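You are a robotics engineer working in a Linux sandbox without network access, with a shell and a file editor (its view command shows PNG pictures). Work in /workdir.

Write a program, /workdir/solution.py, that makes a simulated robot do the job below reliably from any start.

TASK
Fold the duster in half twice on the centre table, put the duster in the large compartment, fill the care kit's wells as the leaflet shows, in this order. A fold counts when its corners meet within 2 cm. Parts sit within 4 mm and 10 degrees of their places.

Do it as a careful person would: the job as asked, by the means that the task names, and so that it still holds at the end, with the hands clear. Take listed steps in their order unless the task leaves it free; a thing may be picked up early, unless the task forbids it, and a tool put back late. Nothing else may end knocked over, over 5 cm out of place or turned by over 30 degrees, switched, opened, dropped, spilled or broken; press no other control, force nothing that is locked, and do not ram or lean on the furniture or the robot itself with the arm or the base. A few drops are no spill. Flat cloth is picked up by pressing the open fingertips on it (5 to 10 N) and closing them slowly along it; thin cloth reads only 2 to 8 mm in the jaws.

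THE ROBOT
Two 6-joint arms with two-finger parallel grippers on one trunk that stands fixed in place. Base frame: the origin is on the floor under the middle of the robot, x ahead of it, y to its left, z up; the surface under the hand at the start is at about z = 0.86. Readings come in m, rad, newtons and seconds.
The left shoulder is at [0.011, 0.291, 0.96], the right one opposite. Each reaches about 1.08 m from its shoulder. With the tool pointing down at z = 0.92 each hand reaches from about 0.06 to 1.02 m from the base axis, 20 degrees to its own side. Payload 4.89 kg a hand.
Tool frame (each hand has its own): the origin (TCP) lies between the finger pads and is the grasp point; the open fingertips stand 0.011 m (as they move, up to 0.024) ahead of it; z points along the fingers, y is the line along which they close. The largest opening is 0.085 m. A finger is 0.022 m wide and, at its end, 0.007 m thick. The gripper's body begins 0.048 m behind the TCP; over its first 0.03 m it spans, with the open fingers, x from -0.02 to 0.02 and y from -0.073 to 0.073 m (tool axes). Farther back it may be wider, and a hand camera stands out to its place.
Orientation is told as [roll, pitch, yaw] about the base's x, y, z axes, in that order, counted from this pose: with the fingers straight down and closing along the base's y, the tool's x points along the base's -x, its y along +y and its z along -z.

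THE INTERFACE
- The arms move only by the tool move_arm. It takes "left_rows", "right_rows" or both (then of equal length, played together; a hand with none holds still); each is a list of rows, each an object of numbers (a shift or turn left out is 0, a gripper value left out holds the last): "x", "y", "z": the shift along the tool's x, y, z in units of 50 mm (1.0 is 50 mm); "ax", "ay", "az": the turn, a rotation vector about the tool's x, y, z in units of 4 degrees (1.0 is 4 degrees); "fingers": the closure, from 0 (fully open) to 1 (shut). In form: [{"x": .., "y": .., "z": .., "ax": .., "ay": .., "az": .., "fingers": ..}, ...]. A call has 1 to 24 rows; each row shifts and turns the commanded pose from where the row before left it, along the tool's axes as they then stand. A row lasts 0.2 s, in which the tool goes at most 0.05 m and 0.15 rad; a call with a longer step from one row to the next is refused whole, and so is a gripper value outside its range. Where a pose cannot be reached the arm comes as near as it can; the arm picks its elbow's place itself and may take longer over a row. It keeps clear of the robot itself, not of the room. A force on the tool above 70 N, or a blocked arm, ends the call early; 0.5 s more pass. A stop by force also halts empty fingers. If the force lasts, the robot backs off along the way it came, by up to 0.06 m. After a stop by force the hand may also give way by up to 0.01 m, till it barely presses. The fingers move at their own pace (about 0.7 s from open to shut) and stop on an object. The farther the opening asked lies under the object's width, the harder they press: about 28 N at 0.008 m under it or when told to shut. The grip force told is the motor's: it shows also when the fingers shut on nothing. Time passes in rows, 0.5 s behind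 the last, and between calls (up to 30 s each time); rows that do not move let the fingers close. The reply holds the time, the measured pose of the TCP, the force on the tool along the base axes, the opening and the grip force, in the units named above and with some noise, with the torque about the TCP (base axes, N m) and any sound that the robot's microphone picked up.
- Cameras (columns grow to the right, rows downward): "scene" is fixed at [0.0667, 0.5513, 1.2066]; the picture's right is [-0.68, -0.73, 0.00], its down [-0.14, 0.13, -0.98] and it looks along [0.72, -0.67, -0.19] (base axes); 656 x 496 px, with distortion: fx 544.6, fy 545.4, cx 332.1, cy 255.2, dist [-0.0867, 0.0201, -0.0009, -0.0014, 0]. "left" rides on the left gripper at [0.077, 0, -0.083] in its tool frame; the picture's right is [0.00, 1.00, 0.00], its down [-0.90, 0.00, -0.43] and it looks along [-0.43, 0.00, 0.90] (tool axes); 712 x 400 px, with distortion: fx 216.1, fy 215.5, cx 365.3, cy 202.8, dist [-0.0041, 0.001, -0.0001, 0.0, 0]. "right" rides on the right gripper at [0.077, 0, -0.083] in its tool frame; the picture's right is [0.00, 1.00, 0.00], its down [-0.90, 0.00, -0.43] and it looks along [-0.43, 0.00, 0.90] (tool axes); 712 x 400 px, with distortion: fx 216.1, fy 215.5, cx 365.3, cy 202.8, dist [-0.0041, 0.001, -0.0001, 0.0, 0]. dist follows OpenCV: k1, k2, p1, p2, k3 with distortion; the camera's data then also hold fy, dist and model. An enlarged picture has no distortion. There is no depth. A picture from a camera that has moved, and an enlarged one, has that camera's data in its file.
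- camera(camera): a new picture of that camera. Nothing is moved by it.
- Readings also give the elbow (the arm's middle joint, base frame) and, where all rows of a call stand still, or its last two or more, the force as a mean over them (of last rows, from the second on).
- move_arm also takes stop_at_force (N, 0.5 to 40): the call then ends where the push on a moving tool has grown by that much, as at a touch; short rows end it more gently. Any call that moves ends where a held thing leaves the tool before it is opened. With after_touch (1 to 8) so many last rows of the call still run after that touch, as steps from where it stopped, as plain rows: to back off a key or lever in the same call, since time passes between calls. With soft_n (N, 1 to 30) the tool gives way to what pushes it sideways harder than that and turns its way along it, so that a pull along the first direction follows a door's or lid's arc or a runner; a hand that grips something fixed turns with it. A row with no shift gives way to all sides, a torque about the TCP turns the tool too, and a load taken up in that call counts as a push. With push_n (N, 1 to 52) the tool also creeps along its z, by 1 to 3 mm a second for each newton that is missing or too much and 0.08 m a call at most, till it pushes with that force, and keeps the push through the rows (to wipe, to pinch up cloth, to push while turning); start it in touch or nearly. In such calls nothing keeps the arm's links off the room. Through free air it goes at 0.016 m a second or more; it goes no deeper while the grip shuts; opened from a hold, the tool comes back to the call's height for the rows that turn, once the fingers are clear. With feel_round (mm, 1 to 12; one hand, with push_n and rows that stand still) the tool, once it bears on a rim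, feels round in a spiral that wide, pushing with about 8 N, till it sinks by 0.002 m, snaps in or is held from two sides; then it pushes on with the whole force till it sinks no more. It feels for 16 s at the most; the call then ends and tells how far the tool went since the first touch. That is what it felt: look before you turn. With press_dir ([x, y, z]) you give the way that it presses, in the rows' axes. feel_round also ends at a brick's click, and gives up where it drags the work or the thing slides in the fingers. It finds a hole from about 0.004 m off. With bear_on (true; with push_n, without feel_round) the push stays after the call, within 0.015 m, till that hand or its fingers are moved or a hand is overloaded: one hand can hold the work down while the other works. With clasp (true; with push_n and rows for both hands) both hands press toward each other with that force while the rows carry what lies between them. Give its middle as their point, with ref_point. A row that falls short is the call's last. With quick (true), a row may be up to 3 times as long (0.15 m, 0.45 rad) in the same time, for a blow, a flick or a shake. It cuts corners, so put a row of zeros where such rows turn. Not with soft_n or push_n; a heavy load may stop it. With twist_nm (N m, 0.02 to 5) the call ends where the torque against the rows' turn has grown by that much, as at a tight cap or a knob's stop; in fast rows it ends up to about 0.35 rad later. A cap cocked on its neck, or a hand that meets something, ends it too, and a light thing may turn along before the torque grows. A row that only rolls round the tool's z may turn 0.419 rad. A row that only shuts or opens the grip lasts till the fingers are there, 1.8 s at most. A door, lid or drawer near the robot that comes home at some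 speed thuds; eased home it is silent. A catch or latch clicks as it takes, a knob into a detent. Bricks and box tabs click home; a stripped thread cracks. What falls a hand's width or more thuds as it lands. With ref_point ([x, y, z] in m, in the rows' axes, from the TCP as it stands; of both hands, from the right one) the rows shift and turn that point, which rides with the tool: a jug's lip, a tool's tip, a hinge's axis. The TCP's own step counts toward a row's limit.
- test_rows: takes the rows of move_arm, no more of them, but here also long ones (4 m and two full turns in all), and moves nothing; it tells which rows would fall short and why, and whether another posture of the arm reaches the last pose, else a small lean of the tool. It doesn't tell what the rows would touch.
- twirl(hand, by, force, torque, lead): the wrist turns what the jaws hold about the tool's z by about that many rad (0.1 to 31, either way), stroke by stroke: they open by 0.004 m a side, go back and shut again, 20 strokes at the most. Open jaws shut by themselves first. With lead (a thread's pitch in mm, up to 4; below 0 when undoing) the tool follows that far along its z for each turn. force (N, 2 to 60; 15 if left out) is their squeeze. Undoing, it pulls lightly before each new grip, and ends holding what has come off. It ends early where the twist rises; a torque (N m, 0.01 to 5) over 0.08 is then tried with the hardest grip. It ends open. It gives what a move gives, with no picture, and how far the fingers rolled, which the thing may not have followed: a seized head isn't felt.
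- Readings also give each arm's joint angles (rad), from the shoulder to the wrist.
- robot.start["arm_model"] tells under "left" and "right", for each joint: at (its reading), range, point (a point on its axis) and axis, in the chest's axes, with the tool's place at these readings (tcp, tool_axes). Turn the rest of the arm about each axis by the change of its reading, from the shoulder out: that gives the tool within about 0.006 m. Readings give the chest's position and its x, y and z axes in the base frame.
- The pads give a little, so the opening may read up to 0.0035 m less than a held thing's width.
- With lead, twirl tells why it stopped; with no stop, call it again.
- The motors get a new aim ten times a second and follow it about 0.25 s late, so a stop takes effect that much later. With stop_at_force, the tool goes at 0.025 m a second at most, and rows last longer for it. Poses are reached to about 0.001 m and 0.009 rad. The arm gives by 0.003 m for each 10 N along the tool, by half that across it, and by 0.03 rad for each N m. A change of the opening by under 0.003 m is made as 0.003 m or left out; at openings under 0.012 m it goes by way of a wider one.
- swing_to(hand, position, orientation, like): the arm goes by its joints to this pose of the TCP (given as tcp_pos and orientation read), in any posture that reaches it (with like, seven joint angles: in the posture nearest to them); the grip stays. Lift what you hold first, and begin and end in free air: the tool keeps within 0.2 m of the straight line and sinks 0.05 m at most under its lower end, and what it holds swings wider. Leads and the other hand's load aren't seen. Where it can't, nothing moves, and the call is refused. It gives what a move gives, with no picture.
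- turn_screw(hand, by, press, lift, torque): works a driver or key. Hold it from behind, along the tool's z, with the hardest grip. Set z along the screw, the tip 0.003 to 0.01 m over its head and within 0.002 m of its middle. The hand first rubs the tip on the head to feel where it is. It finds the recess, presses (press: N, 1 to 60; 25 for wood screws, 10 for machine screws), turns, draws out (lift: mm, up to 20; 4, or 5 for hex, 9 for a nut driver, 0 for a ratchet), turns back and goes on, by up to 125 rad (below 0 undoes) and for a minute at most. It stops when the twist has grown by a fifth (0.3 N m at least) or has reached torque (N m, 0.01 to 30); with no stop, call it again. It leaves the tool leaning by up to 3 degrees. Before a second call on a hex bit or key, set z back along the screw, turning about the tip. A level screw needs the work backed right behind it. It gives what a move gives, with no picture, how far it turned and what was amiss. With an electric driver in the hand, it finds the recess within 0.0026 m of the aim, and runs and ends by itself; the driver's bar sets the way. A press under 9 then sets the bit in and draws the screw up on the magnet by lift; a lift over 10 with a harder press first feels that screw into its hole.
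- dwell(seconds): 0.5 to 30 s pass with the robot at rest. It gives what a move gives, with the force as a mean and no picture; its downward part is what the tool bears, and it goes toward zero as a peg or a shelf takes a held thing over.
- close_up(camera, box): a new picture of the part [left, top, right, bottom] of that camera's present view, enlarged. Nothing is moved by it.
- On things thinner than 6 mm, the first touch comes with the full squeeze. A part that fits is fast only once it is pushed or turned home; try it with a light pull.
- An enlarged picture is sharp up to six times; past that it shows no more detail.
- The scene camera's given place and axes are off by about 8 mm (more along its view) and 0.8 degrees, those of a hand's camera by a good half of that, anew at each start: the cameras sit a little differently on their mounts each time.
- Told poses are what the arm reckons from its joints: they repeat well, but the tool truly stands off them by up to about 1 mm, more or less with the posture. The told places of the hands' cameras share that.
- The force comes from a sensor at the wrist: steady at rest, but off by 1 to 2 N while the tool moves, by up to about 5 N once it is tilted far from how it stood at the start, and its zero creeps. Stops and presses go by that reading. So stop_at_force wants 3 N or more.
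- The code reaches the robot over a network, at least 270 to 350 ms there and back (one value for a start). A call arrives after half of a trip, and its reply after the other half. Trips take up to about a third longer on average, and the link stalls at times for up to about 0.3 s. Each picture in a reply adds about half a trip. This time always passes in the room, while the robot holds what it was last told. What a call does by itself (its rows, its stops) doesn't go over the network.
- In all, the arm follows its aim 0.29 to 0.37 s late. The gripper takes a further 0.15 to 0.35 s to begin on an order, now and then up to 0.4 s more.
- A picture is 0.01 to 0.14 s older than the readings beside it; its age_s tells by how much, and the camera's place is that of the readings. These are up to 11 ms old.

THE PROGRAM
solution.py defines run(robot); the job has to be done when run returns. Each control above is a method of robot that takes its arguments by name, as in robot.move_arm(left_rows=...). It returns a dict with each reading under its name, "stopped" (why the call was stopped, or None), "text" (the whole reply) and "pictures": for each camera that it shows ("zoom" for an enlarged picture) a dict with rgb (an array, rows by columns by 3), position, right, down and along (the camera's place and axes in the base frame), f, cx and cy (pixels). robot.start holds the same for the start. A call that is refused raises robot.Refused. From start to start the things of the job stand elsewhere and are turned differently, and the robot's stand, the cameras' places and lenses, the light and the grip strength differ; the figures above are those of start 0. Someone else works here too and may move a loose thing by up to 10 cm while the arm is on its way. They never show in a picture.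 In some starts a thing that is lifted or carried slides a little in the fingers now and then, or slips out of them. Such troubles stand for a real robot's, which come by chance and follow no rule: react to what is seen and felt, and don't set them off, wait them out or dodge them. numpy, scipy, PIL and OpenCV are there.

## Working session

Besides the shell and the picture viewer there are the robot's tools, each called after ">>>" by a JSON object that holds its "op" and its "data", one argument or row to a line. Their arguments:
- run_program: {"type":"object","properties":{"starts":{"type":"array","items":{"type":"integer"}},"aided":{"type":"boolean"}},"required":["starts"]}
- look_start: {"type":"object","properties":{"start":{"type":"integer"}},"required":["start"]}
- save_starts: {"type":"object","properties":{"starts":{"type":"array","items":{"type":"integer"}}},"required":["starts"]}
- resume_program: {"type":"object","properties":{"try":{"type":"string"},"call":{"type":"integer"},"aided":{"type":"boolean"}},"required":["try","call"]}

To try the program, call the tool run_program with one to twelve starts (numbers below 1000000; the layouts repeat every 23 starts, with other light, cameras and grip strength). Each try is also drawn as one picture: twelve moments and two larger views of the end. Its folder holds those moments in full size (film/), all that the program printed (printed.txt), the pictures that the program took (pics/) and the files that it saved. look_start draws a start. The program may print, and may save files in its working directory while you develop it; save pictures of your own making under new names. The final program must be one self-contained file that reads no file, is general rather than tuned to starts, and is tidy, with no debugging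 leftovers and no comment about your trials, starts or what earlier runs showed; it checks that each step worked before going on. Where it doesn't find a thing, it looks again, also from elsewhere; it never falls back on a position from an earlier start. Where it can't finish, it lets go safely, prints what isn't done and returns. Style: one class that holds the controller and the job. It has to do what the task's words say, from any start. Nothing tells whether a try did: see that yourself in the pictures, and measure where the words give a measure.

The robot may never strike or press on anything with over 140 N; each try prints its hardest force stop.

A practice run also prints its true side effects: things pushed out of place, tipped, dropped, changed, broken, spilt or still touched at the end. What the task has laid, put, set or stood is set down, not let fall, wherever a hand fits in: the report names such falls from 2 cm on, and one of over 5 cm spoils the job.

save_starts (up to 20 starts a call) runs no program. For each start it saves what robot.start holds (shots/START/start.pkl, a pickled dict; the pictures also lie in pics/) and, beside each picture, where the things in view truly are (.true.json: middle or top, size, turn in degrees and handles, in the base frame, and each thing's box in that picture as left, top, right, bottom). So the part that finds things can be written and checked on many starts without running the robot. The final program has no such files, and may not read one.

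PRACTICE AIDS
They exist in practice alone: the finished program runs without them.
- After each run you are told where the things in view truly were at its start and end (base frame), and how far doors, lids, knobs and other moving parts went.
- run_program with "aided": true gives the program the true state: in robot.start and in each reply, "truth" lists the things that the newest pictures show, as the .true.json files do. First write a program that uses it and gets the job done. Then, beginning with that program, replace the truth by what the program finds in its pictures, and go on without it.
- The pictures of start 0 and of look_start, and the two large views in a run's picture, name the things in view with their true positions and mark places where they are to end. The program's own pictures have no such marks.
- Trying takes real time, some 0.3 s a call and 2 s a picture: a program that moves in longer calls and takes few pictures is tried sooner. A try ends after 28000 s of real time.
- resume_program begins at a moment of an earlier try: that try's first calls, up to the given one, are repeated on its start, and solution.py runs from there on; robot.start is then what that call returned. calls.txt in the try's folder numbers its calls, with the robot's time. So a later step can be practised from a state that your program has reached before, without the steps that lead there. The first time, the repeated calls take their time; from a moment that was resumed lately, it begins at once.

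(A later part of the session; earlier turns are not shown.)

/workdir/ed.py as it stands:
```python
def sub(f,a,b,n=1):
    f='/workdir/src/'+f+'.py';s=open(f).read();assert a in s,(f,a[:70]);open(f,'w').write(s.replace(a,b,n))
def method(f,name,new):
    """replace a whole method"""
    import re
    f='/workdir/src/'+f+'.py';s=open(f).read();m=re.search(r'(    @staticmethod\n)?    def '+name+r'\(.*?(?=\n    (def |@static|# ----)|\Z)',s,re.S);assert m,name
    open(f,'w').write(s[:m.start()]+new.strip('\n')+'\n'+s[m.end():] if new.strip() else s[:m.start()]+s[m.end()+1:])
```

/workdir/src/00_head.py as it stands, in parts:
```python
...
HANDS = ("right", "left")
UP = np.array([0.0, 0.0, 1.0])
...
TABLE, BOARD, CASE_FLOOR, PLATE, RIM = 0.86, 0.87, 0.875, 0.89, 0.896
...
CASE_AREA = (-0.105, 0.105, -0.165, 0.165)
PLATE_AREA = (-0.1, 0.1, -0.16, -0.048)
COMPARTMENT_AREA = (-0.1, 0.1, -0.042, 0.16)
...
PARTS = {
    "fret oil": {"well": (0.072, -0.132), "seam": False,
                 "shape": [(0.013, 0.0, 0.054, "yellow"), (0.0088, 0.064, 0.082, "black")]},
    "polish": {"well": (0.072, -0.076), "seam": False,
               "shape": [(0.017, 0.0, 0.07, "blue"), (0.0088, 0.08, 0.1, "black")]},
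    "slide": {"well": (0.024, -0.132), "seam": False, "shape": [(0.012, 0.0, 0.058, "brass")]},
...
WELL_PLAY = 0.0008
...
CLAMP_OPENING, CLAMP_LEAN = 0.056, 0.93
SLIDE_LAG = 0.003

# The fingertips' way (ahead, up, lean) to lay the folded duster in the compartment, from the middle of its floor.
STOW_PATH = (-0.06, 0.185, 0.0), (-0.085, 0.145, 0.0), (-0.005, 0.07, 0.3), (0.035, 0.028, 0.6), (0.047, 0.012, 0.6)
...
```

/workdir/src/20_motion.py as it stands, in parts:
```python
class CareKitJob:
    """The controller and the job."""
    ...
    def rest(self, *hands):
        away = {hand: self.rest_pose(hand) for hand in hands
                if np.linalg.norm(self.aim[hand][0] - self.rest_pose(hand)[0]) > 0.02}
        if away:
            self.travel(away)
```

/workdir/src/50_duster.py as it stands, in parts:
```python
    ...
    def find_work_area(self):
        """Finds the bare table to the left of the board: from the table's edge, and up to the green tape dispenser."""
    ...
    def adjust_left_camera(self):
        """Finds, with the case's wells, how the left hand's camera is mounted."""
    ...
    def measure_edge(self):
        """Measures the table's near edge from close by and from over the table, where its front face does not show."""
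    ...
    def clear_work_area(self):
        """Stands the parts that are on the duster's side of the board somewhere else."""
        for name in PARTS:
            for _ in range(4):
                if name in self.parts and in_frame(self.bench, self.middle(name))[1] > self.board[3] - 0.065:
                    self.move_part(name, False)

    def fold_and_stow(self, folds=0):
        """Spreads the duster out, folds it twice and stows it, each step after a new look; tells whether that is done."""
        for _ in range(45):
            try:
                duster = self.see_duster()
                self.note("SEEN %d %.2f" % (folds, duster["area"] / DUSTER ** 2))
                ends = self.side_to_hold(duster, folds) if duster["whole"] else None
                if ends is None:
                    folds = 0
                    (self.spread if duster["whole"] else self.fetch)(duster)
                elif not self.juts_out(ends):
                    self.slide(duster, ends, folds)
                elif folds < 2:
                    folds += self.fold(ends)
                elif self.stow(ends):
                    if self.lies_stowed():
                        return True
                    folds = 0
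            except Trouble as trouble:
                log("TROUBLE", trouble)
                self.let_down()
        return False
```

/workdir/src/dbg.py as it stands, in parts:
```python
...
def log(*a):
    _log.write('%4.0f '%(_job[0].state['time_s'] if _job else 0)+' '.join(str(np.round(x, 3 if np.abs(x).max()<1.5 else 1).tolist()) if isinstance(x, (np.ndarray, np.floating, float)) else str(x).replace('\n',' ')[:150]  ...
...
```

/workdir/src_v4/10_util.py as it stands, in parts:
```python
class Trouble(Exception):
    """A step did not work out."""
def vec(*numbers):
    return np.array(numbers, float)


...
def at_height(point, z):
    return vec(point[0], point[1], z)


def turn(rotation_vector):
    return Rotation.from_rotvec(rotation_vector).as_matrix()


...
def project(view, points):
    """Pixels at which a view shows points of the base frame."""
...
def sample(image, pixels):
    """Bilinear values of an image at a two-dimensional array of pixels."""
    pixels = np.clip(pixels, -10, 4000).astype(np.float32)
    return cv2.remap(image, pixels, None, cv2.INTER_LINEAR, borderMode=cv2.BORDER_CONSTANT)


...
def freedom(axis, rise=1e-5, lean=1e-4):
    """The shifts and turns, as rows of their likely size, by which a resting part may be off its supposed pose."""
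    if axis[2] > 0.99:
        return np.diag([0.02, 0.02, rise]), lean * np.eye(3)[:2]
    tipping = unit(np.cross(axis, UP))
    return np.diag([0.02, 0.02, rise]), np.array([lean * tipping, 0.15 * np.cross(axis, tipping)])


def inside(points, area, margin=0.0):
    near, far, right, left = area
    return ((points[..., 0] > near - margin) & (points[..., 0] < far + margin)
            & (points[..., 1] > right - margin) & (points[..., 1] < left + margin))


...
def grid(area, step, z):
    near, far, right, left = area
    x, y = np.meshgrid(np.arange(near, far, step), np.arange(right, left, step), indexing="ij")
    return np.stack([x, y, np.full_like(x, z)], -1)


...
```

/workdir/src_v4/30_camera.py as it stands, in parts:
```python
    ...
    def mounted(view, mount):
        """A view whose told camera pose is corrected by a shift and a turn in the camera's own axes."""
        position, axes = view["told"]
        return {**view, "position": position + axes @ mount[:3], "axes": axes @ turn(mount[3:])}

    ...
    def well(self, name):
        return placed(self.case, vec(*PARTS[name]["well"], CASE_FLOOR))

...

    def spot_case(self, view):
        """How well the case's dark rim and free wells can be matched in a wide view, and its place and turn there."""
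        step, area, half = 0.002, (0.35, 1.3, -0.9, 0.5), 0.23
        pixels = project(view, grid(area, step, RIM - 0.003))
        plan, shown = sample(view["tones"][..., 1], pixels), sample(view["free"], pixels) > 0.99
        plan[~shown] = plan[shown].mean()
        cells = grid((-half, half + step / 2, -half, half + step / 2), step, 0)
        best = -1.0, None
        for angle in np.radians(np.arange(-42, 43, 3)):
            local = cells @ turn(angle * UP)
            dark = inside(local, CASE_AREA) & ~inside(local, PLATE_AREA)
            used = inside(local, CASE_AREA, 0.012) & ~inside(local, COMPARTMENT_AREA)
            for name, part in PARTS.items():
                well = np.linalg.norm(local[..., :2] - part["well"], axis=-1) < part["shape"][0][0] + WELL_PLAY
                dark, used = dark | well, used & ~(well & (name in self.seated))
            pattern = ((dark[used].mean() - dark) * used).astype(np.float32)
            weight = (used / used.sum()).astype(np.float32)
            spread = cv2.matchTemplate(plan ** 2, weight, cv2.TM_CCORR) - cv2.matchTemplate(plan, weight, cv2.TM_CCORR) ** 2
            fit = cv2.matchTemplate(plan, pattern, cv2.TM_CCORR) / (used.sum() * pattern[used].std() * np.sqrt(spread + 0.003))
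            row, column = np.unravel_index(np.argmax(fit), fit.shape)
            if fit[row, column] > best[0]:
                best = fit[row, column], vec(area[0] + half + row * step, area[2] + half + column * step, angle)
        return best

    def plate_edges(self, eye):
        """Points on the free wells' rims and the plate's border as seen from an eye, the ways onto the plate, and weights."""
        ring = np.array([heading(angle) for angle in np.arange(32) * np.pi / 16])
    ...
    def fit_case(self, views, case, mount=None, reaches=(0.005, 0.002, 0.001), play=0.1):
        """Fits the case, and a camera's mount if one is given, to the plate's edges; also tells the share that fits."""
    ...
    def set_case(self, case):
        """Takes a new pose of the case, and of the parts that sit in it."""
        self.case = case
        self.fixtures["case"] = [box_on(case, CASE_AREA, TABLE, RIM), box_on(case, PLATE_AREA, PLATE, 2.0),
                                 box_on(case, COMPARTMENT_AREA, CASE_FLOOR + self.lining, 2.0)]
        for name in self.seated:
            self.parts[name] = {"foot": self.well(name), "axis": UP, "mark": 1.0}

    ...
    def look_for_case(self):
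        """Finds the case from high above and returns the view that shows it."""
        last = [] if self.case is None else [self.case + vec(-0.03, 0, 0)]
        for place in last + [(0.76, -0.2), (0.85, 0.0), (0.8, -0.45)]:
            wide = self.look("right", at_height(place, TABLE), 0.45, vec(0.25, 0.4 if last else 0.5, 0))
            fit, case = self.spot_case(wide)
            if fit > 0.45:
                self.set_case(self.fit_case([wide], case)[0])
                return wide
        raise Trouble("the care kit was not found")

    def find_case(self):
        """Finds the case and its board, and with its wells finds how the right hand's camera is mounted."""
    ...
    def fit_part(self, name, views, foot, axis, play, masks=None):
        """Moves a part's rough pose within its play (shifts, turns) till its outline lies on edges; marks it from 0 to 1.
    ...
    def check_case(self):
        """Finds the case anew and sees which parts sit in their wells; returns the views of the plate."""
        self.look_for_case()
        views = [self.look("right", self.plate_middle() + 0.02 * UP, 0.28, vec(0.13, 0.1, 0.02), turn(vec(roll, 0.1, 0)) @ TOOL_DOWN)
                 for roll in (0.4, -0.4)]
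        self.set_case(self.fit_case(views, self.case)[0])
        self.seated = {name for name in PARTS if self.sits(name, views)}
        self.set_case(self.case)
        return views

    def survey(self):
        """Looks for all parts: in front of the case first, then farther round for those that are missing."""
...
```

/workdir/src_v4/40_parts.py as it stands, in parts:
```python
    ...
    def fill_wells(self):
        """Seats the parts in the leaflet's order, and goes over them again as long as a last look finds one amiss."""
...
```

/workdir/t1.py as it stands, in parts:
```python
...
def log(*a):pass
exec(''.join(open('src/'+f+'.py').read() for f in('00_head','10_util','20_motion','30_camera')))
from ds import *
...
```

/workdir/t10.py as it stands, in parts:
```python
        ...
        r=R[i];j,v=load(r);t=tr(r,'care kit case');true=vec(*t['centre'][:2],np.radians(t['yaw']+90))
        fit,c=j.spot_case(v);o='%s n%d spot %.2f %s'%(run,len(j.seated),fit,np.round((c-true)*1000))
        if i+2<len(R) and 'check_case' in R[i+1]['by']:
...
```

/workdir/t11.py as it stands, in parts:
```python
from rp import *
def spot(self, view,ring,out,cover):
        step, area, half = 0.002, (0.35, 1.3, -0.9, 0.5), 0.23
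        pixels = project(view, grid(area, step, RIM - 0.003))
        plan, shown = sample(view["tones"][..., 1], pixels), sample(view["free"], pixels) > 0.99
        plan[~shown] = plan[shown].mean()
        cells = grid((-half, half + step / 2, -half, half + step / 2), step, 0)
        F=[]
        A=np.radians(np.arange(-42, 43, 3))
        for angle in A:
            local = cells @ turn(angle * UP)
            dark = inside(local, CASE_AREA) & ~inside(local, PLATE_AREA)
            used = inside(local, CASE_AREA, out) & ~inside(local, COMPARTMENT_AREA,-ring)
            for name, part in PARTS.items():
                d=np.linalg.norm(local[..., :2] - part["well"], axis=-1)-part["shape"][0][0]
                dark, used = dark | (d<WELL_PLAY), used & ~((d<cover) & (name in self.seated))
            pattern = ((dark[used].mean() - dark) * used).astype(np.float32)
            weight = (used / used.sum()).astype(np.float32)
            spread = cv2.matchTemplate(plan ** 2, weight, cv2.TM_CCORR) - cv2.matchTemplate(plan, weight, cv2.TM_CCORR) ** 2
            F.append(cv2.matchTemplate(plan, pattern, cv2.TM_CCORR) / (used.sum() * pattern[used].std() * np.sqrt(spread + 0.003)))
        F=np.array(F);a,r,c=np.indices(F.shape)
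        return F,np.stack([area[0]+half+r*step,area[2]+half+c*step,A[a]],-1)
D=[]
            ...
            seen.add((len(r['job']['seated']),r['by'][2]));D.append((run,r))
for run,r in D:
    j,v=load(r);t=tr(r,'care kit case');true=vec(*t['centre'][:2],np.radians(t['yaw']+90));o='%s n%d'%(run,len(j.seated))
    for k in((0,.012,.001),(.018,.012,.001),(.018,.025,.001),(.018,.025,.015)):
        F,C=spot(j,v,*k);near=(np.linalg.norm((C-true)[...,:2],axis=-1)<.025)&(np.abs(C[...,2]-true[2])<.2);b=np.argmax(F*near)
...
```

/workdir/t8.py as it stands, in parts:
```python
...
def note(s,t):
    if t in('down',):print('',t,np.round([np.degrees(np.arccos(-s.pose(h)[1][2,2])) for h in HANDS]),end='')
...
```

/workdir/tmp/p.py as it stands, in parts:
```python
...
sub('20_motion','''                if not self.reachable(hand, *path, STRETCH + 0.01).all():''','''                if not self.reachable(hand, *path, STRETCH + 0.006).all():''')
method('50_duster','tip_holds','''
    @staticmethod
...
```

```bash
cd /workdir && python3 - <<'E'
s=open('t11.py').read()
s=s.replace('ring,out,cover):','ring,out,cover,ch=1,lev=0):').replace('view["tones"][..., 1]','view["tones"][..., ch]')
s=s.replace('            pattern =','            dark=np.maximum(dark,lev*inside(local,PLATE_AREA))\n            pattern =')
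s=s.replace('((0,.012,.001),(.018,.012,.001),(.018,.025,.001),(.018,.025,.015))','((.018,.025,.015,2,0),(.018,.025,.015,2,.5),(.018,.035,.015,2,.5),(.018,.025,.015,2,.75))')
s=s.replace("for run,r in D:","for run,r in D[:20]+D[-2:]:")
open('t11.py','w').write(s)
E
python3 t11.py
```

```text
014_start1 n0 | 0.67 0.35 [-1  0  0] | 0.69 0.37 [-3  0  0] | 0.71 0.41 [-3  0  0] | 0.64 0.39 [-3  0  0]
014_start1 n8 | 0.64 0.47 [-3 -2  0] | 0.71 0.48 [-3 -2  0] | 0.73 0.50 [-3 -2  0] | 0.72 0.47 [-3 -2  0]
014_start1 n0 | 0.48 0.37 [-3  0  0] | 0.64 0.44 [-3 -2  0] | 0.68 0.50 [-3 -2  0] | 0.67 0.48 [-3 -2  0]
014_start14 n0 | 0.74 0.40 [-9  4  0] | 0.68 0.41 [-9  2  0] | 0.68 0.40 [-9  2  0] | 0.60 0.42 [-9  2  0]
014_start14 n8 | 0.61 0.51 [-3 -2  0] | 0.67 0.49 [-3 -2  0] | 0.70 0.51 [-3 -2  0] | 0.68 0.47 [-3 -2  0]
014_start14 n1 | 0.49 0.43 [-3  0  0] | 0.64 0.42 [-3 -2  0] | 0.68 0.47 [-3 -2  0] | 0.67 0.47 [-3 -2  0]
014_start14 n6 | 0.55 0.47 [-3 -2  0] | 0.66 0.43 [-3 -2  0] | 0.70 0.47 [-3 -2  0] | 0.69 0.46 [-3 -2  0]
014_start16 n0 | 0.74 0.40 [-7 -2  0] | 0.68 0.45 [-7 -4  0] | 0.70 0.45 [-7 -4  0] | 0.60 0.45 [-7 -4  0]
014_start16 n8 | 0.58 0.49 [-5  1  0] | 0.64 0.47 [-5 -1  0] | 0.66 0.50 [-5 -1  0] | 0.65 0.45 [-5 -1  0]
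014_start16 n1 | 0.52 0.35 [-3  1  0] | 0.62 0.43 [-3  1  0] | 0.66 0.48 [-3  1  0] | 0.63 0.47 [-3  1  0]
014_start2 n0 | 0.66 0.34 [-1  4  0] | 0.64 0.36 [-1  2  0] | 0.66 0.39 [-1  2  0] | 0.57 0.39 [-1  2  0]
014_start2 n0 | 0.65 0.36 [-3  2  0] | 0.67 0.36 [-3  0  0] | 0.70 0.42 [-3  0  0] | 0.63 0.38 [-3  0  0]
014_start2 n8 | 0.59 0.48 [-3 -2  0] | 0.65 0.46 [-3 -2  0] | 0.68 0.49 [-3 -2  0] | 0.66 0.44 [-3 -2  0]
014_start22 n0 | 0.76 0.38 [-1 -8  0] | 0.71 0.41 [-1 -8  0] | 0.73 0.41 [-1 -8  0] | 0.63 0.44 [-1 -8  0]
014_start22 n3 | 0.73 0.41 [-1 -2  0] | 0.71 0.42 [-1 -2  0] | 0.73 0.44 [-1 -2  0] | 0.66 0.41 [-1 -2  0]
014_start22 n7 | 0.73 0.47 [ 1 -1  0] | 0.75 0.47 [ 1 -3  0] | 0.76 0.49 [ 1 -1  0] | 0.73 0.46 [ 1 -3  0]
014_start6 n0 | 0.75 0.35 [ 1 -2  0] | 0.70 0.39 [ 1 -2  0] | 0.70 0.42 [ 1 -2  0] | 0.61 0.43 [ 1 -2  0]
014_start6 n4 | 0.67 0.36 [-1  0  0] | 0.68 0.38 [-1  0  0] | 0.69 0.40 [-1  0  0] | 0.64 0.39 [-1 -2  0]
014_start6 n8 | 0.65 0.39 [1 0 0] | 0.69 0.41 [ 1 -2  0] | 0.71 0.43 [ 1 -2  0] | 0.70 0.42 [ 1 -2  0]
014_start6 n1 | 0.53 0.34 [-1  0  0] | 0.63 0.39 [-1  0  0] | 0.66 0.42 [-1  0  0] | 0.63 0.40 [-1 -2  0]
026_start21 n0 | 0.66 0.34 [-1  0  0] | 0.60 0.36 [-1  0  0] | 0.61 0.37 [-1  0  0] | 0.52 0.38 [-1  0  0]
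026_start21 n0 | 0.63 0.33 [-1  2  0] | 0.58 0.34 [-1  2  0] | 0.60 0.37 [-1  0  0] | 0.51 0.42 [-1  0  0]
```

```bash
cd /workdir && cat > tmp/a.py <<'E'
from ed import *
method('30_camera','spot_case','''
    def spot_case(self, view):
        """How well the dark case on its light board can be matched in a wide view, and its place and turn there."""
        step, area, half = 0.002, (0.35, 1.3, -0.9, 0.5), 0.23
        pixels = project(view, grid(area, step, RIM - 0.003))
        plan, shown = sample(view["tones"][..., 2], pixels), sample(view["free"], pixels) > 0.99
        plan[~shown] = plan[shown].mean()
        cells = grid((-half, half + step / 2, -half, half + step / 2), step, 0)
        best = -1.0, None
        for angle in np.radians(np.arange(-42, 43, 3)):
            local = cells @ turn(angle * UP)
            dark = inside(local, CASE_AREA) - 0.5 * inside(local, PLATE_AREA)
            used = inside(local, CASE_AREA, 0.025) & ~inside(local, COMPARTMENT_AREA, -0.018)
            for name, part in PARTS.items():
                beside = np.linalg.norm(local[..., :2] - part["well"], axis=-1) - part["shape"][0][0]
                dark[beside < WELL_PLAY] = 1.0
                used &= (beside > 0.015) | (name not in self.seated)
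            pattern = ((dark[used].mean() - dark) * used).astype(np.float32)
            weight = (used / used.sum()).astype(np.float32)
            spread = cv2.matchTemplate(plan ** 2, weight, cv2.TM_CCORR) - cv2.matchTemplate(plan, weight, cv2.TM_CCORR) ** 2
            fit = cv2.matchTemplate(plan, pattern, cv2.TM_CCORR) / (used.sum() * pattern[used].std() * np.sqrt(spread + 0.003))
            row, column = np.unravel_index(np.argmax(fit), fit.shape)
            if fit[row, column] > best[0]:
                best = fit[row, column], vec(area[0] + half + row * step, area[2] + half + column * step, angle)
        return best
''')
sub('30_camera','''            if fit > 0.45:
                self.set_case(self.fit_case([wide], case)[0])''','''            log("spot", fit, case)
            if fit > 0.51:
                self.set_case(self.fit_case([wide], case)[0])''')
sub('30_camera','''        self.set_case(self.fit_case(views, self.case)[0])
        self.seated = {''','''        self.set_case(self.fit_case(views, self.case)[0])
        if len(self.seated) > 3:
            shifts = [self.fit_part(name, views, self.well(name), UP, freedom(UP))["foot"] - self.well(name) for name in self.seated]
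            self.set_case(self.case + at_height(np.median(shifts, 0), 0))
        self.seated = {''')
sub('50_duster','''    def fold_and_stow(self, folds=0):''','''    def fold_and_stow(self, folds=0):''')
open('src/60_job.py','w').write('''
    # ---- the job ----

    def look_round(self):
        """Finds the case, the work area and the parts, and how the cameras are mounted."""
        self.rest("left")
        self.find_case()
        self.rest("right")
        self.find_work_area()
        self.adjust_left_camera()
        self.measure_edge()
        self.rest("left")
        self.survey()

    def work(self):
        self.look_round()
        self.clear_work_area()
        if not self.fold_and_stow():
            raise Trouble("the duster could not be folded and stowed")
        self.lining = LINING
        self.survey()
        self.fill_wells()
        self.rest(*HANDS)

''')
sub('00_head','SLIDE_LAG = 0.003\n','SLIDE_LAG = 0.003\nLINING = 0.008\n')
E
PYTHONPATH=.:$PYTHONPATH python3 tmp/a.py && cat > e17.py <<'E'
@guarded
def run(robot):
    s=CareKitJob(robot);LIMIT[0]=1700
    _c=s.call;s._seen={}
    def call(control,**k):
        r=_c(control,**k)
        for t in r.get('truth') or []:s._seen[t['name']]=t
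        return r
    s.call=call
    s.work();log('FINISHED',len(s.seated));s.note('END')
E
./mk.sh e17.py && python3 -c "import solution" && tail -5 src/50_duster.py && head -3 src/dbg.py
```

```text
                    folds = 0
            except Trouble as trouble:
                log("TROUBLE", trouble)
                self.let_down()
        return False

import pickle, time, sys
_log = open('log.txt', 'w');_job=[];_dump=open('views.pkl','wb');LIMIT=[900]
```

>>> {"op": "run_program", "data": {
  "starts": [46,47,48,50,55,56,57,59,60,65,66,68],
  "aided": true
}}

```text
start 46: the program ran to its end; ended at 1702 s after 668 calls; force stops 0; side effects: none; picture: runs/027_start46/film.png
truly, at the start (base frame, m): duster middle [0.785, 0.208, 0.88], its own corners [[0.81, 0.099, 0.861], [0.827, 0.204, 0.861], [0.791, 0.311, 0.861], [0.749, 0.122, 0.868]], 21% lying open; centre table top [1.015, 0.1, 0.86], turned 90.0 degrees; large compartment top [0.779, -0.161, 0.875], turned -90.0 degrees; polish bottle middle [0.607, -0.033, 0.92], turned 64.0 degrees; fret oil bottle middle [0.626, -0.224, 0.911], turned 81.0 degrees; dusting brush middle [0.584, -0.189, 0.896], turned 15.0 degrees; guitar slide middle [0.687, 0.051, 0.872], turned 0.0 degrees; bridge pin tube middle [0.629, -0.179, 0.895], turned 129.0 degrees; lube stick middle [0.574, -0.296, 0.869], turned 86.0 degrees; pick tin middle [0.633, -0.353, 0.887], turned -90.0 degrees; wax pot middle [0.606, -0.437, 0.888], turned -54.0 degrees; packing work board middle [0.745, -0.22, 0.865], turned -90.0 degrees; care kit case middle [0.779, -0.22, 0.883], turned -90.0 degrees
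truly, at the end (base frame, m): duster middle [0.776, -0.163, 0.879], its own corners [[0.705, -0.234, 0.876], [0.705, -0.232, 0.879], [0.704, -0.231, 0.884], [0.708, -0.227, 0.888]], 27% lying open; centre table top [1.015, 0.1, 0.86], turned 90.0 degrees; large compartment top [0.779, -0.161, 0.875], turned -90.0 degrees; polish bottle middle [0.643, -0.127, 0.92], turned 64.0 degrees; fret oil bottle middle [0.626, -0.224, 0.911], turned 81.0 degrees; dusting brush middle [0.584, -0.189, 0.896], turned 15.0 degrees; guitar slide middle [0.69, -0.415, 0.899], turned 5.0 degrees; bridge pin tube middle [0.629, -0.179, 0.895], turned 129.0 degrees; lube stick middle [0.574, -0.296, 0.869], turned 86.0 degrees; pick tin middle [0.633, -0.353, 0.887], turned -90.0 degrees; wax pot middle [0.606, -0.437, 0.888], turned -54.0 degrees; packing work board middle [0.745, -0.22, 0.865], turned -90.0 degrees; care kit case middle [0.779, -0.22, 0.883], turned -90.0 degrees; guitar lead middle [1.122, -0.127, 0.876]
truly, parts that move: gummed tape dispenser lever turns from 0 (shut) to 40 (open) degrees: -0 at the start, -0 to -0 on the way, -0 at the end; guitar g tuning peg turns from -360 (shut) to 360 (open) degrees: 0 at the start, 0 to 0 on the way, 0 at the end; guitar b tuning peg turns from -360 (shut) to 360 (open) degrees: 0 at the start, 0 to 0 on the way, 0 at the end; guitar high e string slides from 0 (shut) to 4 (open) mm: -0 at the start, -0 to -0 on the way, -0 at the end; guitar high e tuning peg turns from -360 (shut) to 360 (open) degrees: 0 at the start, 0 to 0 on the way, 0 at the end

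start 47: the program ran to its end; ended at 1701 s after 595 calls; force stops 0; side effects: ck duster is still touched; picture: runs/027_start47/film.png
truly, at the start (base frame, m): duster middle [0.804, 0.313, 0.881], its own corners [[0.822, 0.203, 0.861], [0.844, 0.301, 0.861], [0.805, 0.427, 0.861], [0.772, 0.229, 0.878]], 21% lying open; centre table top [1.115, 0.15, 0.86], turned 90.0 degrees; large compartment top [0.879, -0.111, 0.875], turned -90.0 degrees; polish bottle middle [0.716, -0.038, 0.92], turned -173.0 degrees; fret oil bottle middle [0.788, 0.099, 0.873], turned 1.0 degrees; dusting brush middle [0.712, -0.09, 0.906], turned -180.0 degrees; guitar slide middle [0.707, -0.165, 0.899], turned 19.0 degrees; bridge pin tube middle [0.739, -0.255, 0.895], turned -163.0 degrees; lube stick middle [0.662, -0.124, 0.869], turned 92.0 degrees; pick tin middle [0.681, -0.344, 0.882], turned 60.0 degrees; wax pot middle [0.749, -0.421, 0.875], turned -177.0 degrees; packing work board middle [0.845, -0.17, 0.865], turned -90.0 degrees; care kit case middle [0.879, -0.17, 0.883], turned -90.0 degrees
truly, at the end (base frame, m): duster middle [0.833, 0.208, 0.862], its own corners [[0.689, 0.111, 0.864], [0.689, 0.342, 0.876], [0.967, 0.35, 0.883], [0.976, 0.108, 0.869]], 88% lying open; centre table top [1.115, 0.15, 0.86], turned 90.0 degrees; large compartment top [0.879, -0.111, 0.875], turned -90.0 degrees; polish bottle middle [0.716, -0.038, 0.92], turned -173.0 degrees; fret oil bottle middle [0.863, -0.459, 0.873], turned 90.0 degrees; dusting brush middle [0.712, -0.09, 0.906], turned -180.0 degrees; guitar slide middle [0.707, -0.165, 0.899], turned 19.0 degrees; bridge pin tube middle [0.739, -0.255, 0.895], turned -163.0 degrees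; lube stick middle [0.662, -0.124, 0.869], turned 92.0 degrees; pick tin middle [0.681, -0.344, 0.882], turned 60.0 degrees; wax pot middle [0.749, -0.421, 0.875], turned -177.0 degrees; packing work board middle [0.845, -0.17, 0.865], turned -90.0 degrees; care kit case middle [0.879, -0.17, 0.883], turned -90.0 degrees; gummed tape dispenser middle [0.928, 0.71, 0.951], turned -180.0 degrees
truly, parts that move: gummed tape dispenser lever turns from 0 (shut) to 40 (open) degrees: -0 at the start, -0 to -0 on the way, -0 at the end; guitar b tuning peg turns from -360 (shut) to 360 (open) degrees: 0 at the start, 0 to 0 on the way, 0 at the end; guitar g tuning peg turns from -360 (shut) to 360 (open) degrees: 0 at the start, 0 to 0 on the way, 0 at the end

start 48: the program ran to its end; ended at 884 s after 433 calls; force stops 0; side effects: none; picture: runs/027_start48/film.png
truly, at the start (base frame, m): duster middle [0.811, 0.141, 0.88], its own corners [[0.809, 0.025, 0.861], [0.847, 0.121, 0.861], [0.81, 0.247, 0.861], [0.766, 0.063, 0.869]], 20% lying open; centre table top [1.065, 0.05, 0.86], turned 90.0 degrees; large compartment top [0.829, -0.211, 0.875], turned -90.0 degrees; polish bottle middle [0.667, -0.4, 0.92], turned 157.0 degrees; fret oil bottle middle [0.634, -0.15, 0.901], turned -122.0 degrees; dusting brush middle [0.683, -0.189, 0.906], turned -90.0 degrees; guitar slide middle [0.673, -0.008, 0.872], turned 0.0 degrees; bridge pin tube middle [0.697, -0.265, 0.895], turned 178.0 degrees; lube stick middle [0.658, -0.247, 0.893], turned 98.0 degrees; pick tin middle [0.738, -0.531, 0.878], turned -173.0 degrees; wax pot middle [0.671, -0.528, 0.875], turned 4.0 degrees; packing work board middle [0.795, -0.27, 0.865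], turned -90.0 degrees; care kit case middle [0.829, -0.27, 0.883], turned -90.0 degrees
truly, at the end (base frame, m): duster middle [0.83, -0.213, 0.879], its own corners [[0.753, -0.281, 0.878], [0.761, -0.279, 0.886], [0.758, -0.281, 0.882], [0.753, -0.28, 0.881]], 27% lying open; centre table top [1.065, 0.05, 0.86], turned 90.0 degrees; large compartment top [0.829, -0.211, 0.875], turned -90.0 degrees; polish bottle middle [0.9, -0.345, 0.925], turned 137.0 degrees; fret oil bottle middle [0.901, -0.401, 0.916], turned -142.0 degrees; dusting brush middle [0.853, -0.345, 0.911], turned -100.0 degrees; guitar slide middle [0.852, -0.401, 0.904], turned -165.0 degrees; bridge pin tube middle [0.805, -0.345, 0.9], turned 178.0 degrees; lube stick middle [0.805, -0.402, 0.898], turned 88.0 degrees; pick tin middle [0.757, -0.345, 0.892], turned -46.0 degrees; wax pot middle [0.758, -0.402, 0.893], turned 77.0 degrees
truly, parts that move: gummed tape dispenser lever turns from 0 (shut) to 40 (open) degrees: -0 at the start, -0 to -0 on the way, -0 at the end; guitar high e string slides from 0 (shut) to 4 (open) mm: -0 at the start, -0 to -0 on the way, -0 at the end

start 50: the program ran to its end; ended at 1313 s after 598 calls; force stops 0; side effects: none; picture: runs/027_start50/film.png
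truly, at the start (base frame, m): duster middle [0.703, 0.336, 0.882], its own corners [[0.735, 0.224, 0.861], [0.737, 0.336, 0.861], [0.687, 0.45, 0.861], [0.682, 0.276, 0.877]], 18% lying open; centre table top [1.015, 0.2, 0.86], turned 90.0 degrees; large compartment top [0.779, -0.061, 0.875], turned -90.0 degrees; polish bottle middle [0.618, -0.189, 0.92], turned 168.0 degrees; fret oil bottle middle [0.642, 0.043, 0.911], turned -139.0 degrees; dusting brush middle [0.633, -0.039, 0.906], turned -90.0 degrees; guitar slide middle [0.633, -0.093, 0.899], turned -90.0 degrees; bridge pin tube middle [0.584, -0.041, 0.885], turned -100.0 degrees; lube stick middle [0.586, -0.137, 0.883], turned -4.0 degrees; pick tin middle [0.603, -0.332, 0.887], turned -68.0 degrees; wax pot middle [0.643, -0.138, 0.888], turned -98.0 degrees; packing work board middle [0.745, -0.12, 0.865], turned -90.0 degrees; care kit case middle [0.779, -0.12, 0.883], turned -90.0 degrees
truly, at the end (base frame, m): duster middle [0.773, -0.063, 0.879], its own corners [[0.702, -0.134, 0.883], [0.706, -0.131, 0.884], [0.699, -0.132, 0.876], [0.7, -0.13, 0.879]], 27% lying open; centre table top [1.015, 0.2, 0.86], turned 90.0 degrees; large compartment top [0.779, -0.061, 0.875], turned -90.0 degrees; polish bottle middle [0.85, -0.196, 0.925], turned -172.0 degrees; fret oil bottle middle [0.851, -0.252, 0.916], turned -159.0 degrees; dusting brush middle [0.802, -0.196, 0.911], turned -110.0 degrees; guitar slide middle [0.803, -0.252, 0.904], turned -40.0 degrees; bridge pin tube middle [0.755, -0.196, 0.9], turned -110.0 degrees; lube stick middle [0.755, -0.251, 0.898], turned -14.0 degrees; pick tin middle [0.707, -0.195, 0.892], turned -28.0 degrees; wax pot middle [0.707, -0.251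, 0.893], turned -108.0 degrees
truly, parts that move: gummed tape dispenser lever turns from 0 (shut) to 40 (open) degrees: -0 at the start, -0 to -0 on the way, -0 at the end; guitar high e tuning peg turns from -360 (shut) to 360 (open) degrees: 0 at the start, 0 to 0 on the way, 0 at the end; guitar high e string slides from 0 (shut) to 4 (open) mm: -0 at the start, -0 to -0 on the way, -0 at the end

start 55: the program ran to its end; ended at 1185 s after 595 calls; force stops 0; side effects: none; picture: runs/027_start55/film.png
truly, at the start (base frame, m): duster middle [0.776, 0.134, 0.88], its own corners [[0.8, 0.026, 0.861], [0.82, 0.114, 0.861], [0.766, 0.247, 0.861], [0.725, 0.057, 0.866]], 20% lying open; centre table top [1.015, 0.05, 0.86], turned 90.0 degrees; large compartment top [0.779, -0.211, 0.875], turned -90.0 degrees; polish bottle middle [0.681, 0.02, 0.877], turned 178.0 degrees; fret oil bottle middle [0.598, -0.391, 0.911], turned 26.0 degrees; dusting brush middle [0.634, -0.097, 0.906], turned -39.0 degrees; guitar slide middle [0.726, -0.066, 0.899], turned -161.0 degrees; bridge pin tube middle [0.716, -0.471, 0.895], turned -100.0 degrees; lube stick middle [0.568, -0.201, 0.869], turned 97.0 degrees; pick tin middle [0.581, -0.322, 0.882], turned 74.0 degrees; wax pot middle [0.674, -0.531, 0.875], turned 2.0 degrees; packing work board middle [0.745, -0.27, 0.865], turned -90.0 degrees; care kit case middle [0.779, -0.27, 0.883], turned -90.0 degrees
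truly, at the end (base frame, m): duster middle [0.775, -0.213, 0.878], its own corners [[0.703, -0.285, 0.879], [0.707, -0.28, 0.884], [0.703, -0.282, 0.881], [0.702, -0.283, 0.88]], 26% lying open; centre table top [1.015, 0.05, 0.86], turned 90.0 degrees; large compartment top [0.779, -0.211, 0.875], turned -90.0 degrees; polish bottle middle [0.85, -0.346, 0.925], turned 79.0 degrees; fret oil bottle middle [0.85, -0.401, 0.916], turned 26.0 degrees; dusting brush middle [0.804, -0.346, 0.911], turned -58.0 degrees; guitar slide middle [0.802, -0.401, 0.904], turned -168.0 degrees; bridge pin tube middle [0.755, -0.347, 0.9], turned -89.0 degrees; lube stick middle [0.754, -0.401, 0.898], turned 68.0 degrees; pick tin middle [0.706, -0.345, 0.892], turned 37.0 degrees; wax pot middle [0.707, -0.401, 0.893], turned -172.0 degrees; packing work board middle [0.745, -0.27, 0.865], turned -90.0 degrees; care kit case middle [0.779, -0.27, 0.883], turned -90.0 degrees
truly, parts that move: guitar b tuning peg turns from -360 (shut) to 360 (open) degrees: 0 at the start, 0 to 0 on the way, 0 at the end; guitar g tuning peg turns from -360 (shut) to 360 (open) degrees: 0 at the start, 0 to 0 on the way, 0 at the end; gummed tape dispenser lever turns from 0 (shut) to 40 (open) degrees: -0 at the start, -0 to -0 on the way, -0 at the end; guitar high e string slides from 0 (shut) to 4 (open) mm: -0 at the start, -0 to -0 on the way, -0 at the end

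start 56: the program ran to its end; ended at 886 s after 429 calls; force stops 0; side effects: none; picture: runs/027_start56/film.png
truly, at the start (base frame, m): duster middle [0.768, 0.151, 0.88], its own corners [[0.771, 0.037, 0.861], [0.812, 0.13, 0.861], [0.779, 0.263, 0.861], [0.719, 0.065, 0.87]], 23% lying open; centre table top [1.015, 0.0, 0.86], turned 90.0 degrees; large compartment top [0.779, -0.261, 0.875], turned -90.0 degrees; polish bottle middle [0.65, -0.117, 0.92], turned 81.0 degrees; fret oil bottle middle [0.618, -0.353, 0.911], turned 161.0 degrees; dusting brush middle [0.633, -0.239, 0.906], turned -90.0 degrees; guitar slide middle [0.729, -0.122, 0.899], turned -103.0 degrees; bridge pin tube middle [0.585, -0.266, 0.885], turned 97.0 degrees; lube stick middle [0.602, -0.426, 0.893], turned 23.0 degrees; pick tin middle [0.707, -0.53, 0.887], turned 145.0 degrees; wax pot middle [0.636, -0.577, 0.875], turned 6.0 degrees; packing work board middle [0.745, -0.32, 0.865], turned -90.0 degrees; care kit case middle [0.779, -0.32, 0.883], turned -90.0 degrees
truly, at the end (base frame, m): duster middle [0.777, -0.264, 0.879], its own corners [[0.703, -0.334, 0.876], [0.707, -0.329, 0.883], [0.703, -0.332, 0.88], [0.703, -0.333, 0.878]], 27% lying open; centre table top [1.015, 0.0, 0.86], turned 90.0 degrees; large compartment top [0.779, -0.261, 0.875], turned -90.0 degrees; polish bottle middle [0.85, -0.395, 0.925], turned 42.0 degrees; fret oil bottle middle [0.85, -0.453, 0.916], turned 131.0 degrees; dusting brush middle [0.802, -0.396, 0.911], turned -100.0 degrees; guitar slide middle [0.803, -0.453, 0.904], turned -143.0 degrees; bridge pin tube middle [0.754, -0.396, 0.9], turned 88.0 degrees; lube stick middle [0.755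, -0.453, 0.898], turned 24.0 degrees; pick tin middle [0.707, -0.396, 0.892], turned 125.0 degrees; wax pot middle [0.707, -0.453, 0.893], turned 69.0 degrees; packing work board middle [0.745, -0.32, 0.865], turned -90.0 degrees; care kit case middle [0.779, -0.32, 0.883], turned -90.0 degrees
truly, parts that move: gummed tape dispenser lever turns from 0 (shut) to 40 (open) degrees: -0 at the start, -0 to -0 on the way, -0 at the end; guitar g tuning peg turns from -360 (shut) to 360 (open) degrees: 0 at the start, 0 to 0 on the way, 0 at the end; guitar b tuning peg turns from -360 (shut) to 360 (open) degrees: 0 at the start, 0 to 0 on the way, 0 at the end; guitar high e string slides from 0 (shut) to 4 (open) mm: -0 at the start, -0 to -0 on the way, -0 at the end

start 57: the program ran to its end; ended at 933 s after 442 calls; force stops 0; side effects: none; picture: runs/027_start57/film.png
truly, at the start (base frame, m): duster middle [0.774, 0.129, 0.88], its own corners [[0.857, 0.042, 0.861], [0.834, 0.152, 0.861], [0.751, 0.226, 0.861], [0.748, 0.029, 0.875]], 24% lying open; centre table top [1.065, 0.0, 0.86], turned 90.0 degrees; large compartment top [0.829, -0.261, 0.875], turned -90.0 degrees; polish bottle middle [0.756, -0.116, 0.92], turned 59.0 degrees; fret oil bottle middle [0.653, -0.127, 0.911], turned 9.0 degrees; dusting brush middle [0.688, -0.175, 0.906], turned -85.0 degrees; guitar slide middle [0.648, -0.28, 0.899], turned 91.0 degrees; bridge pin tube middle [0.687, -0.334, 0.895], turned 147.0 degrees; lube stick middle [0.759, -0.517, 0.893], turned -149.0 degrees; pick tin middle [0.677, -0.48, 0.887], turned -171.0 degrees; wax pot middle [0.696, -0.541, 0.888], turned 132.0 degrees
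truly, at the end (base frame, m): duster middle [0.822, -0.262, 0.879], its own corners [[0.75, -0.332, 0.877], [0.758, -0.333, 0.883], [0.758, -0.335, 0.885], [0.752, -0.336, 0.876]], 26% lying open; centre table top [1.065, 0.0, 0.86], turned 90.0 degrees; large compartment top [0.829, -0.26, 0.875], turned -90.0 degrees; polish bottle middle [0.9, -0.394, 0.925], turned -1.0 degrees; fret oil bottle middle [0.9, -0.452, 0.916], turned 8.0 degrees; dusting brush middle [0.853, -0.394, 0.911], turned -104.0 degrees; guitar slide middle [0.852, -0.45, 0.904], turned 82.0 degrees; bridge pin tube middle [0.805, -0.396, 0.9], turned 137.0 degrees; lube stick middle [0.804, -0.452, 0.898], turned -139.0 degrees; pick tin middle [0.756, -0.395, 0.892], turned 169.0 degrees; wax pot middle [0.756, -0.452, 0.893], turned 151.0 degrees
truly, parts that move: gummed tape dispenser lever turns from 0 (shut) to 40 (open) degrees: -0 at the start, -0 to -0 on the way, -0 at the end; guitar high e string slides from 0 (shut) to 4 (open) mm: -0 at the start, -0 to -0 on the way, -0 at the end

start 59: the program ran to its end; ended at 1489 s after 641 calls; force stops 0; side effects: none; picture: runs/027_start59/film.png
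truly, at the start (base frame, m): duster middle [0.822, 0.185, 0.88], its own corners [[0.86, 0.074, 0.861], [0.867, 0.189, 0.861], [0.826, 0.291, 0.861], [0.777, 0.105, 0.861]], 22% lying open; centre table top [1.065, 0.1, 0.86], turned 90.0 degrees; large compartment top [0.829, -0.161, 0.875], turned -90.0 degrees; polish bottle middle [0.651, 0.081, 0.877], turned 180.0 degrees; fret oil bottle middle [0.649, -0.058, 0.911], turned -129.0 degrees; dusting brush middle [0.668, -0.161, 0.906], turned 139.0 degrees; guitar slide middle [0.679, -0.306, 0.899], turned -125.0 degrees; bridge pin tube middle [0.685, -0.454, 0.885], turned -68.0 degrees; lube stick middle [0.622, -0.252, 0.869], turned 87.0 degrees; pick tin middle [0.667, -0.396, 0.887], turned -136.0 degrees; wax pot middle [0.768, -0.486, 0.875], turned 178.0 degrees; care kit case middle [0.829, -0.22, 0.883], turned -90.0 degrees; packing work board middle [0.795, -0.22, 0.865], turned -90.0 degrees
truly, at the end (base frame, m): duster middle [0.693, 0.188, 0.856], its own corners [[0.767, 0.035, 0.864], [0.805, 0.323, 0.864], [0.588, 0.348, 0.826], [0.603, 0.055, 0.801]], 74% lying open; centre table top [1.065, 0.1, 0.86], turned 90.0 degrees; large compartment top [0.829, -0.161, 0.875], turned -90.0 degrees; polish bottle middle [0.861, -0.271, 0.912], turned -179.0 degrees; fret oil bottle middle [0.694, -0.223, 0.911], turned -148.0 degrees; dusting brush middle [0.668, -0.161, 0.906], turned 139.0 degrees; guitar slide middle [0.679, -0.306, 0.899], turned -125.0 degrees; bridge pin tube middle [0.685, -0.454, 0.885], turned -68.0 degrees; lube stick middle [0.622, -0.252, 0.869], turned 87.0 degrees; pick tin middle [0.667, -0.396, 0.887], turned -136.0 degrees; wax pot middle [0.768, -0.486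, 0.875], turned 178.0 degrees; packing work board middle [0.795, -0.22, 0.865], turned -90.0 degrees
truly, parts that move: gummed tape dispenser lever turns from 0 (shut) to 40 (open) degrees: -0 at the start, -0 to -0 on the way, -0 at the end; guitar high e string slides from 0 (shut) to 4 (open) mm: -0 at the start, -0 to -0 on the way, -0 at the end; guitar g tuning peg turns from -360 (shut) to 360 (open) degrees: 0 at the start, 0 to 0 on the way, 0 at the end; guitar b tuning peg turns from -360 (shut) to 360 (open) degrees: 0 at the start, 0 to 0 on the way, 0 at the end

start 60: the program ran to its end; ended at 970 s after 461 calls; force stops 0; side effects: none; picture: runs/027_start60/film.png
truly, at the start (base frame, m): duster middle [0.717, 0.29, 0.882], its own corners [[0.744, 0.181, 0.861], [0.764, 0.294, 0.861], [0.689, 0.392, 0.861], [0.705, 0.203, 0.866]], 19% lying open; centre table top [1.065, 0.2, 0.86], turned 90.0 degrees; large compartment top [0.829, -0.061, 0.875], turned -90.0 degrees; polish bottle middle [0.683, 0.076, 0.92], turned -90.0 degrees; fret oil bottle middle [0.76, 0.144, 0.873], turned 5.0 degrees; dusting brush middle [0.653, -0.046, 0.906], turned 82.0 degrees; guitar slide middle [0.683, -0.093, 0.899], turned -90.0 degrees; bridge pin tube middle [0.683, -0.146, 0.895], turned -90.0 degrees; lube stick middle [0.664, 0.007, 0.893], turned 167.0 degrees; pick tin middle [0.61, -0.298, 0.878], turned 87.0 degrees; wax pot middle [0.777, -0.316, 0.888], turned -88.0 degrees; packing work board middle [0.795, -0.12, 0.865], turned -90.0 degrees; care kit case middle [0.829, -0.12, 0.883], turned -90.0 degrees
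truly, at the end (base frame, m): duster middle [0.826, -0.063, 0.879], its own corners [[0.751, -0.127, 0.877], [0.752, -0.133, 0.876], [0.757, -0.13, 0.884], [0.756, -0.131, 0.878]], 26% lying open; centre table top [1.065, 0.2, 0.86], turned 90.0 degrees; large compartment top [0.829, -0.061, 0.875], turned -90.0 degrees; polish bottle middle [0.901, -0.196, 0.925], turned -90.0 degrees; fret oil bottle middle [0.901, -0.251, 0.916], turned -173.0 degrees; dusting brush middle [0.853, -0.197, 0.911], turned 61.0 degrees; guitar slide middle [0.852, -0.251, 0.904], turned -71.0 degrees; bridge pin tube middle [0.804, -0.196, 0.9], turned -100.0 degrees; lube stick middle [0.804, -0.251, 0.898], turned 147.0 degrees; pick tin middle [0.757, -0.195, 0.892], turned 152.0 degrees; wax pot middle [0.757, -0.251, 0.893], turned -28.0 degrees
truly, parts that move: gummed tape dispenser lever turns from 0 (shut) to 40 (open) degrees: -0 at the start, -0 to -0 on the way, -0 at the end; guitar g tuning peg turns from -360 (shut) to 360 (open) degrees: 0 at the start, 0 to 0 on the way, 0 at the end; guitar high e string slides from 0 (shut) to 4 (open) mm: -0 at the start, -0 to -0 on the way, -0 at the end

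start 65: the program ran to its end; ended at 1038 s after 499 calls; force stops 0; side effects: none; picture: runs/027_start65/film.png
truly, at the start (base frame, m): duster middle [0.786, 0.226, 0.881], its own corners [[0.79, 0.109, 0.861], [0.829, 0.205, 0.861], [0.794, 0.331, 0.861], [0.755, 0.16, 0.878]], 22% lying open; centre table top [1.115, 0.1, 0.86], turned 90.0 degrees; large compartment top [0.879, -0.161, 0.875], turned -90.0 degrees; polish bottle middle [0.733, -0.024, 0.92], turned -90.0 degrees; fret oil bottle middle [0.723, -0.071, 0.911], turned 88.0 degrees; dusting brush middle [0.81, -0.012, 0.906], turned -137.0 degrees; guitar slide middle [0.721, -0.306, 0.899], turned 98.0 degrees; bridge pin tube middle [0.749, -0.204, 0.895], turned -9.0 degrees; lube stick middle [0.687, -0.421, 0.883], turned -115.0 degrees; pick tin middle [0.816, -0.436, 0.887], turned 131.0 degrees; wax pot middle [0.726, -0.482, 0.875], turned 176.0 degrees; packing work board middle [0.845, -0.22, 0.865], turned -90.0 degrees; care kit case middle [0.879, -0.22, 0.883], turned -90.0 degrees
truly, at the end (base frame, m): duster middle [0.87, -0.164, 0.879], its own corners [[0.798, -0.235, 0.877], [0.807, -0.233, 0.887], [0.798, -0.233, 0.882], [0.798, -0.233, 0.88]], 27% lying open; centre table top [1.115, 0.1, 0.86], turned 90.0 degrees; large compartment top [0.879, -0.161, 0.875], turned -90.0 degrees; polish bottle middle [0.95, -0.296, 0.925], turned -140.0 degrees; fret oil bottle middle [0.951, -0.352, 0.916], turned 98.0 degrees; dusting brush middle [0.902, -0.296, 0.911], turned -157.0 degrees; guitar slide middle [0.903, -0.352, 0.904], turned 102.0 degrees; bridge pin tube middle [0.855, -0.296, 0.9], turned -19.0 degrees; lube stick middle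 [0.855, -0.351, 0.898], turned -102.0 degrees; pick tin middle [0.807, -0.296, 0.892], turned 104.0 degrees; wax pot middle [0.807, -0.352, 0.893], turned -83.0 degrees
truly, parts that move: gummed tape dispenser lever turns from 0 (shut) to 40 (open) degrees: -0 at the start, -0 to -0 on the way, -0 at the end; guitar b tuning peg turns from -360 (shut) to 360 (open) degrees: 0 at the start, 0 to 0 on the way, 0 at the end; guitar g tuning peg turns from -360 (shut) to 360 (open) degrees: 0 at the start, 0 to 0 on the way, 0 at the end

start 66: the program ran to its end; ended at 1700 s after 656 calls; force stops 0; side effects: none; picture: runs/027_start66/film.png
truly, at the start (base frame, m): duster middle [0.768, 0.273, 0.88], its own corners [[0.771, 0.162, 0.861], [0.814, 0.267, 0.861], [0.784, 0.37, 0.861], [0.722, 0.196, 0.881]], 22% lying open; centre table top [1.015, 0.1, 0.86], turned 90.0 degrees; large compartment top [0.779, -0.161, 0.875], turned -90.0 degrees; polish bottle middle [0.633, -0.024, 0.92], turned -90.0 degrees; fret oil bottle middle [0.642, -0.192, 0.911], turned -81.0 degrees; dusting brush middle [0.583, -0.098, 0.896], turned -105.0 degrees; guitar slide middle [0.728, -0.422, 0.899], turned 102.0 degrees; bridge pin tube middle [0.641, -0.136, 0.895], turned -94.0 degrees; lube stick middle [0.697, 0.032, 0.869], turned -6.0 degrees; pick tin middle [0.599, -0.291, 0.887], turned -70.0 degrees; wax pot middle [0.614, -0.412, 0.888], turned -23.0 degrees; packing work board middle [0.745, -0.22, 0.865], turned -90.0 degrees; care kit case middle [0.779, -0.22, 0.883], turned -90.0 degrees
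truly, at the end (base frame, m): duster middle [0.786, -0.136, 0.879], its own corners [[0.715, -0.211, 0.881], [0.713, -0.19, 0.884], [0.711, -0.201, 0.882], [0.709, -0.206, 0.881]], 28% lying open; centre table top [1.015, 0.1, 0.86], turned 90.0 degrees; large compartment top [0.778, -0.132, 0.875], turned -86.0 degrees; polish bottle middle [0.65, -0.48, 0.91], turned -129.0 degrees; fret oil bottle middle [0.787, -0.491, 0.901], turned -92.0 degrees; dusting brush middle [0.583, -0.098, 0.896], turned -105.0 degrees; guitar slide middle [0.728, -0.422, 0.899], turned 102.0 degrees; bridge pin tube middle [0.641, -0.136, 0.895], turned -94.0 degrees; lube stick middle [0.747, 0.026, 0.869], turned 173.0 degrees; pick tin middle [0.599, -0.291, 0.887], turned -70.0 degrees; wax pot middle [0.614, -0.412, 0.888], turned -23.0 degrees; care kit case middle [0.782, -0.191, 0.883], turned -86.0 degrees; packing work board middle [0.745, -0.22, 0.865], turned -90.0 degrees; guitar lead middle [1.122, -0.127, 0.876]
truly, parts that move: gummed tape dispenser lever turns from 0 (shut) to 40 (open) degrees: -0 at the start, -0 to -0 on the way, -0 at the end; guitar high e string slides from 0 (shut) to 4 (open) mm: -0 at the start, -0 to -0 on the way, -0 at the end

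start 68: the program ran to its end; ended at 980 s after 468 calls; force stops 0; side effects: none; picture: runs/027_start68/film.png
truly, at the start (base frame, m): duster middle [0.689, 0.229, 0.882], its own corners [[0.721, 0.125, 0.861], [0.739, 0.201, 0.861], [0.677, 0.34, 0.861], [0.655, 0.15, 0.861]], 19% lying open; centre table top [1.015, 0.15, 0.86], turned 90.0 degrees; large compartment top [0.779, -0.111, 0.875], turned -90.0 degrees; polish bottle middle [0.606, 0.039, 0.92], turned 9.0 degrees; fret oil bottle middle [0.616, -0.032, 0.911], turned 80.0 degrees; dusting brush middle [0.633, 0.093, 0.871], turned 0.0 degrees; guitar slide middle [0.584, -0.276, 0.889], turned 45.0 degrees; bridge pin tube middle [0.599, -0.231, 0.895], turned 122.0 degrees; lube stick middle [0.574, -0.079, 0.869], turned -90.0 degrees; pick tin middle [0.58, -0.356, 0.882], turned -134.0 degrees; wax pot middle [0.706, -0.372, 0.888], turned 166.0 degrees
truly, at the end (base frame, m): duster middle [0.778, -0.114, 0.879], its own corners [[0.707, -0.184, 0.886], [0.706, -0.181, 0.878], [0.704, -0.185, 0.876], [0.713, -0.183, 0.894]], 27% lying open; centre table top [1.015, 0.15, 0.86], turned 90.0 degrees; large compartment top [0.779, -0.111, 0.875], turned -90.0 degrees; polish bottle middle [0.85, -0.247, 0.925], turned 28.0 degrees; fret oil bottle middle [0.85, -0.303, 0.916], turned 60.0 degrees; dusting brush middle [0.803, -0.247, 0.911], turned -64.0 degrees; guitar slide middle [0.804, -0.302, 0.904], turned 15.0 degrees; bridge pin tube middle [0.754, -0.247, 0.9], turned 122.0 degrees; lube stick middle [0.754, -0.302, 0.898], turned -34.0 degrees; pick tin middle [0.706, -0.246, 0.892], turned -95.0 degrees; wax pot middle [0.706, -0.303, 0.893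], turned 166.0 degrees
truly, parts that move: gummed tape dispenser lever turns from 0 (shut) to 40 (open) degrees: -0 at the start, -0 to -0 on the way, -0 at the end; guitar g tuning peg turns from -360 (shut) to 360 (open) degrees: 0 at the start, 0 to 0 on the way, 0 at the end; guitar high e string slides from 0 (shut) to 4 (open) mm: -0 at the start, -0 to -0 on the way, -0 at the end
```

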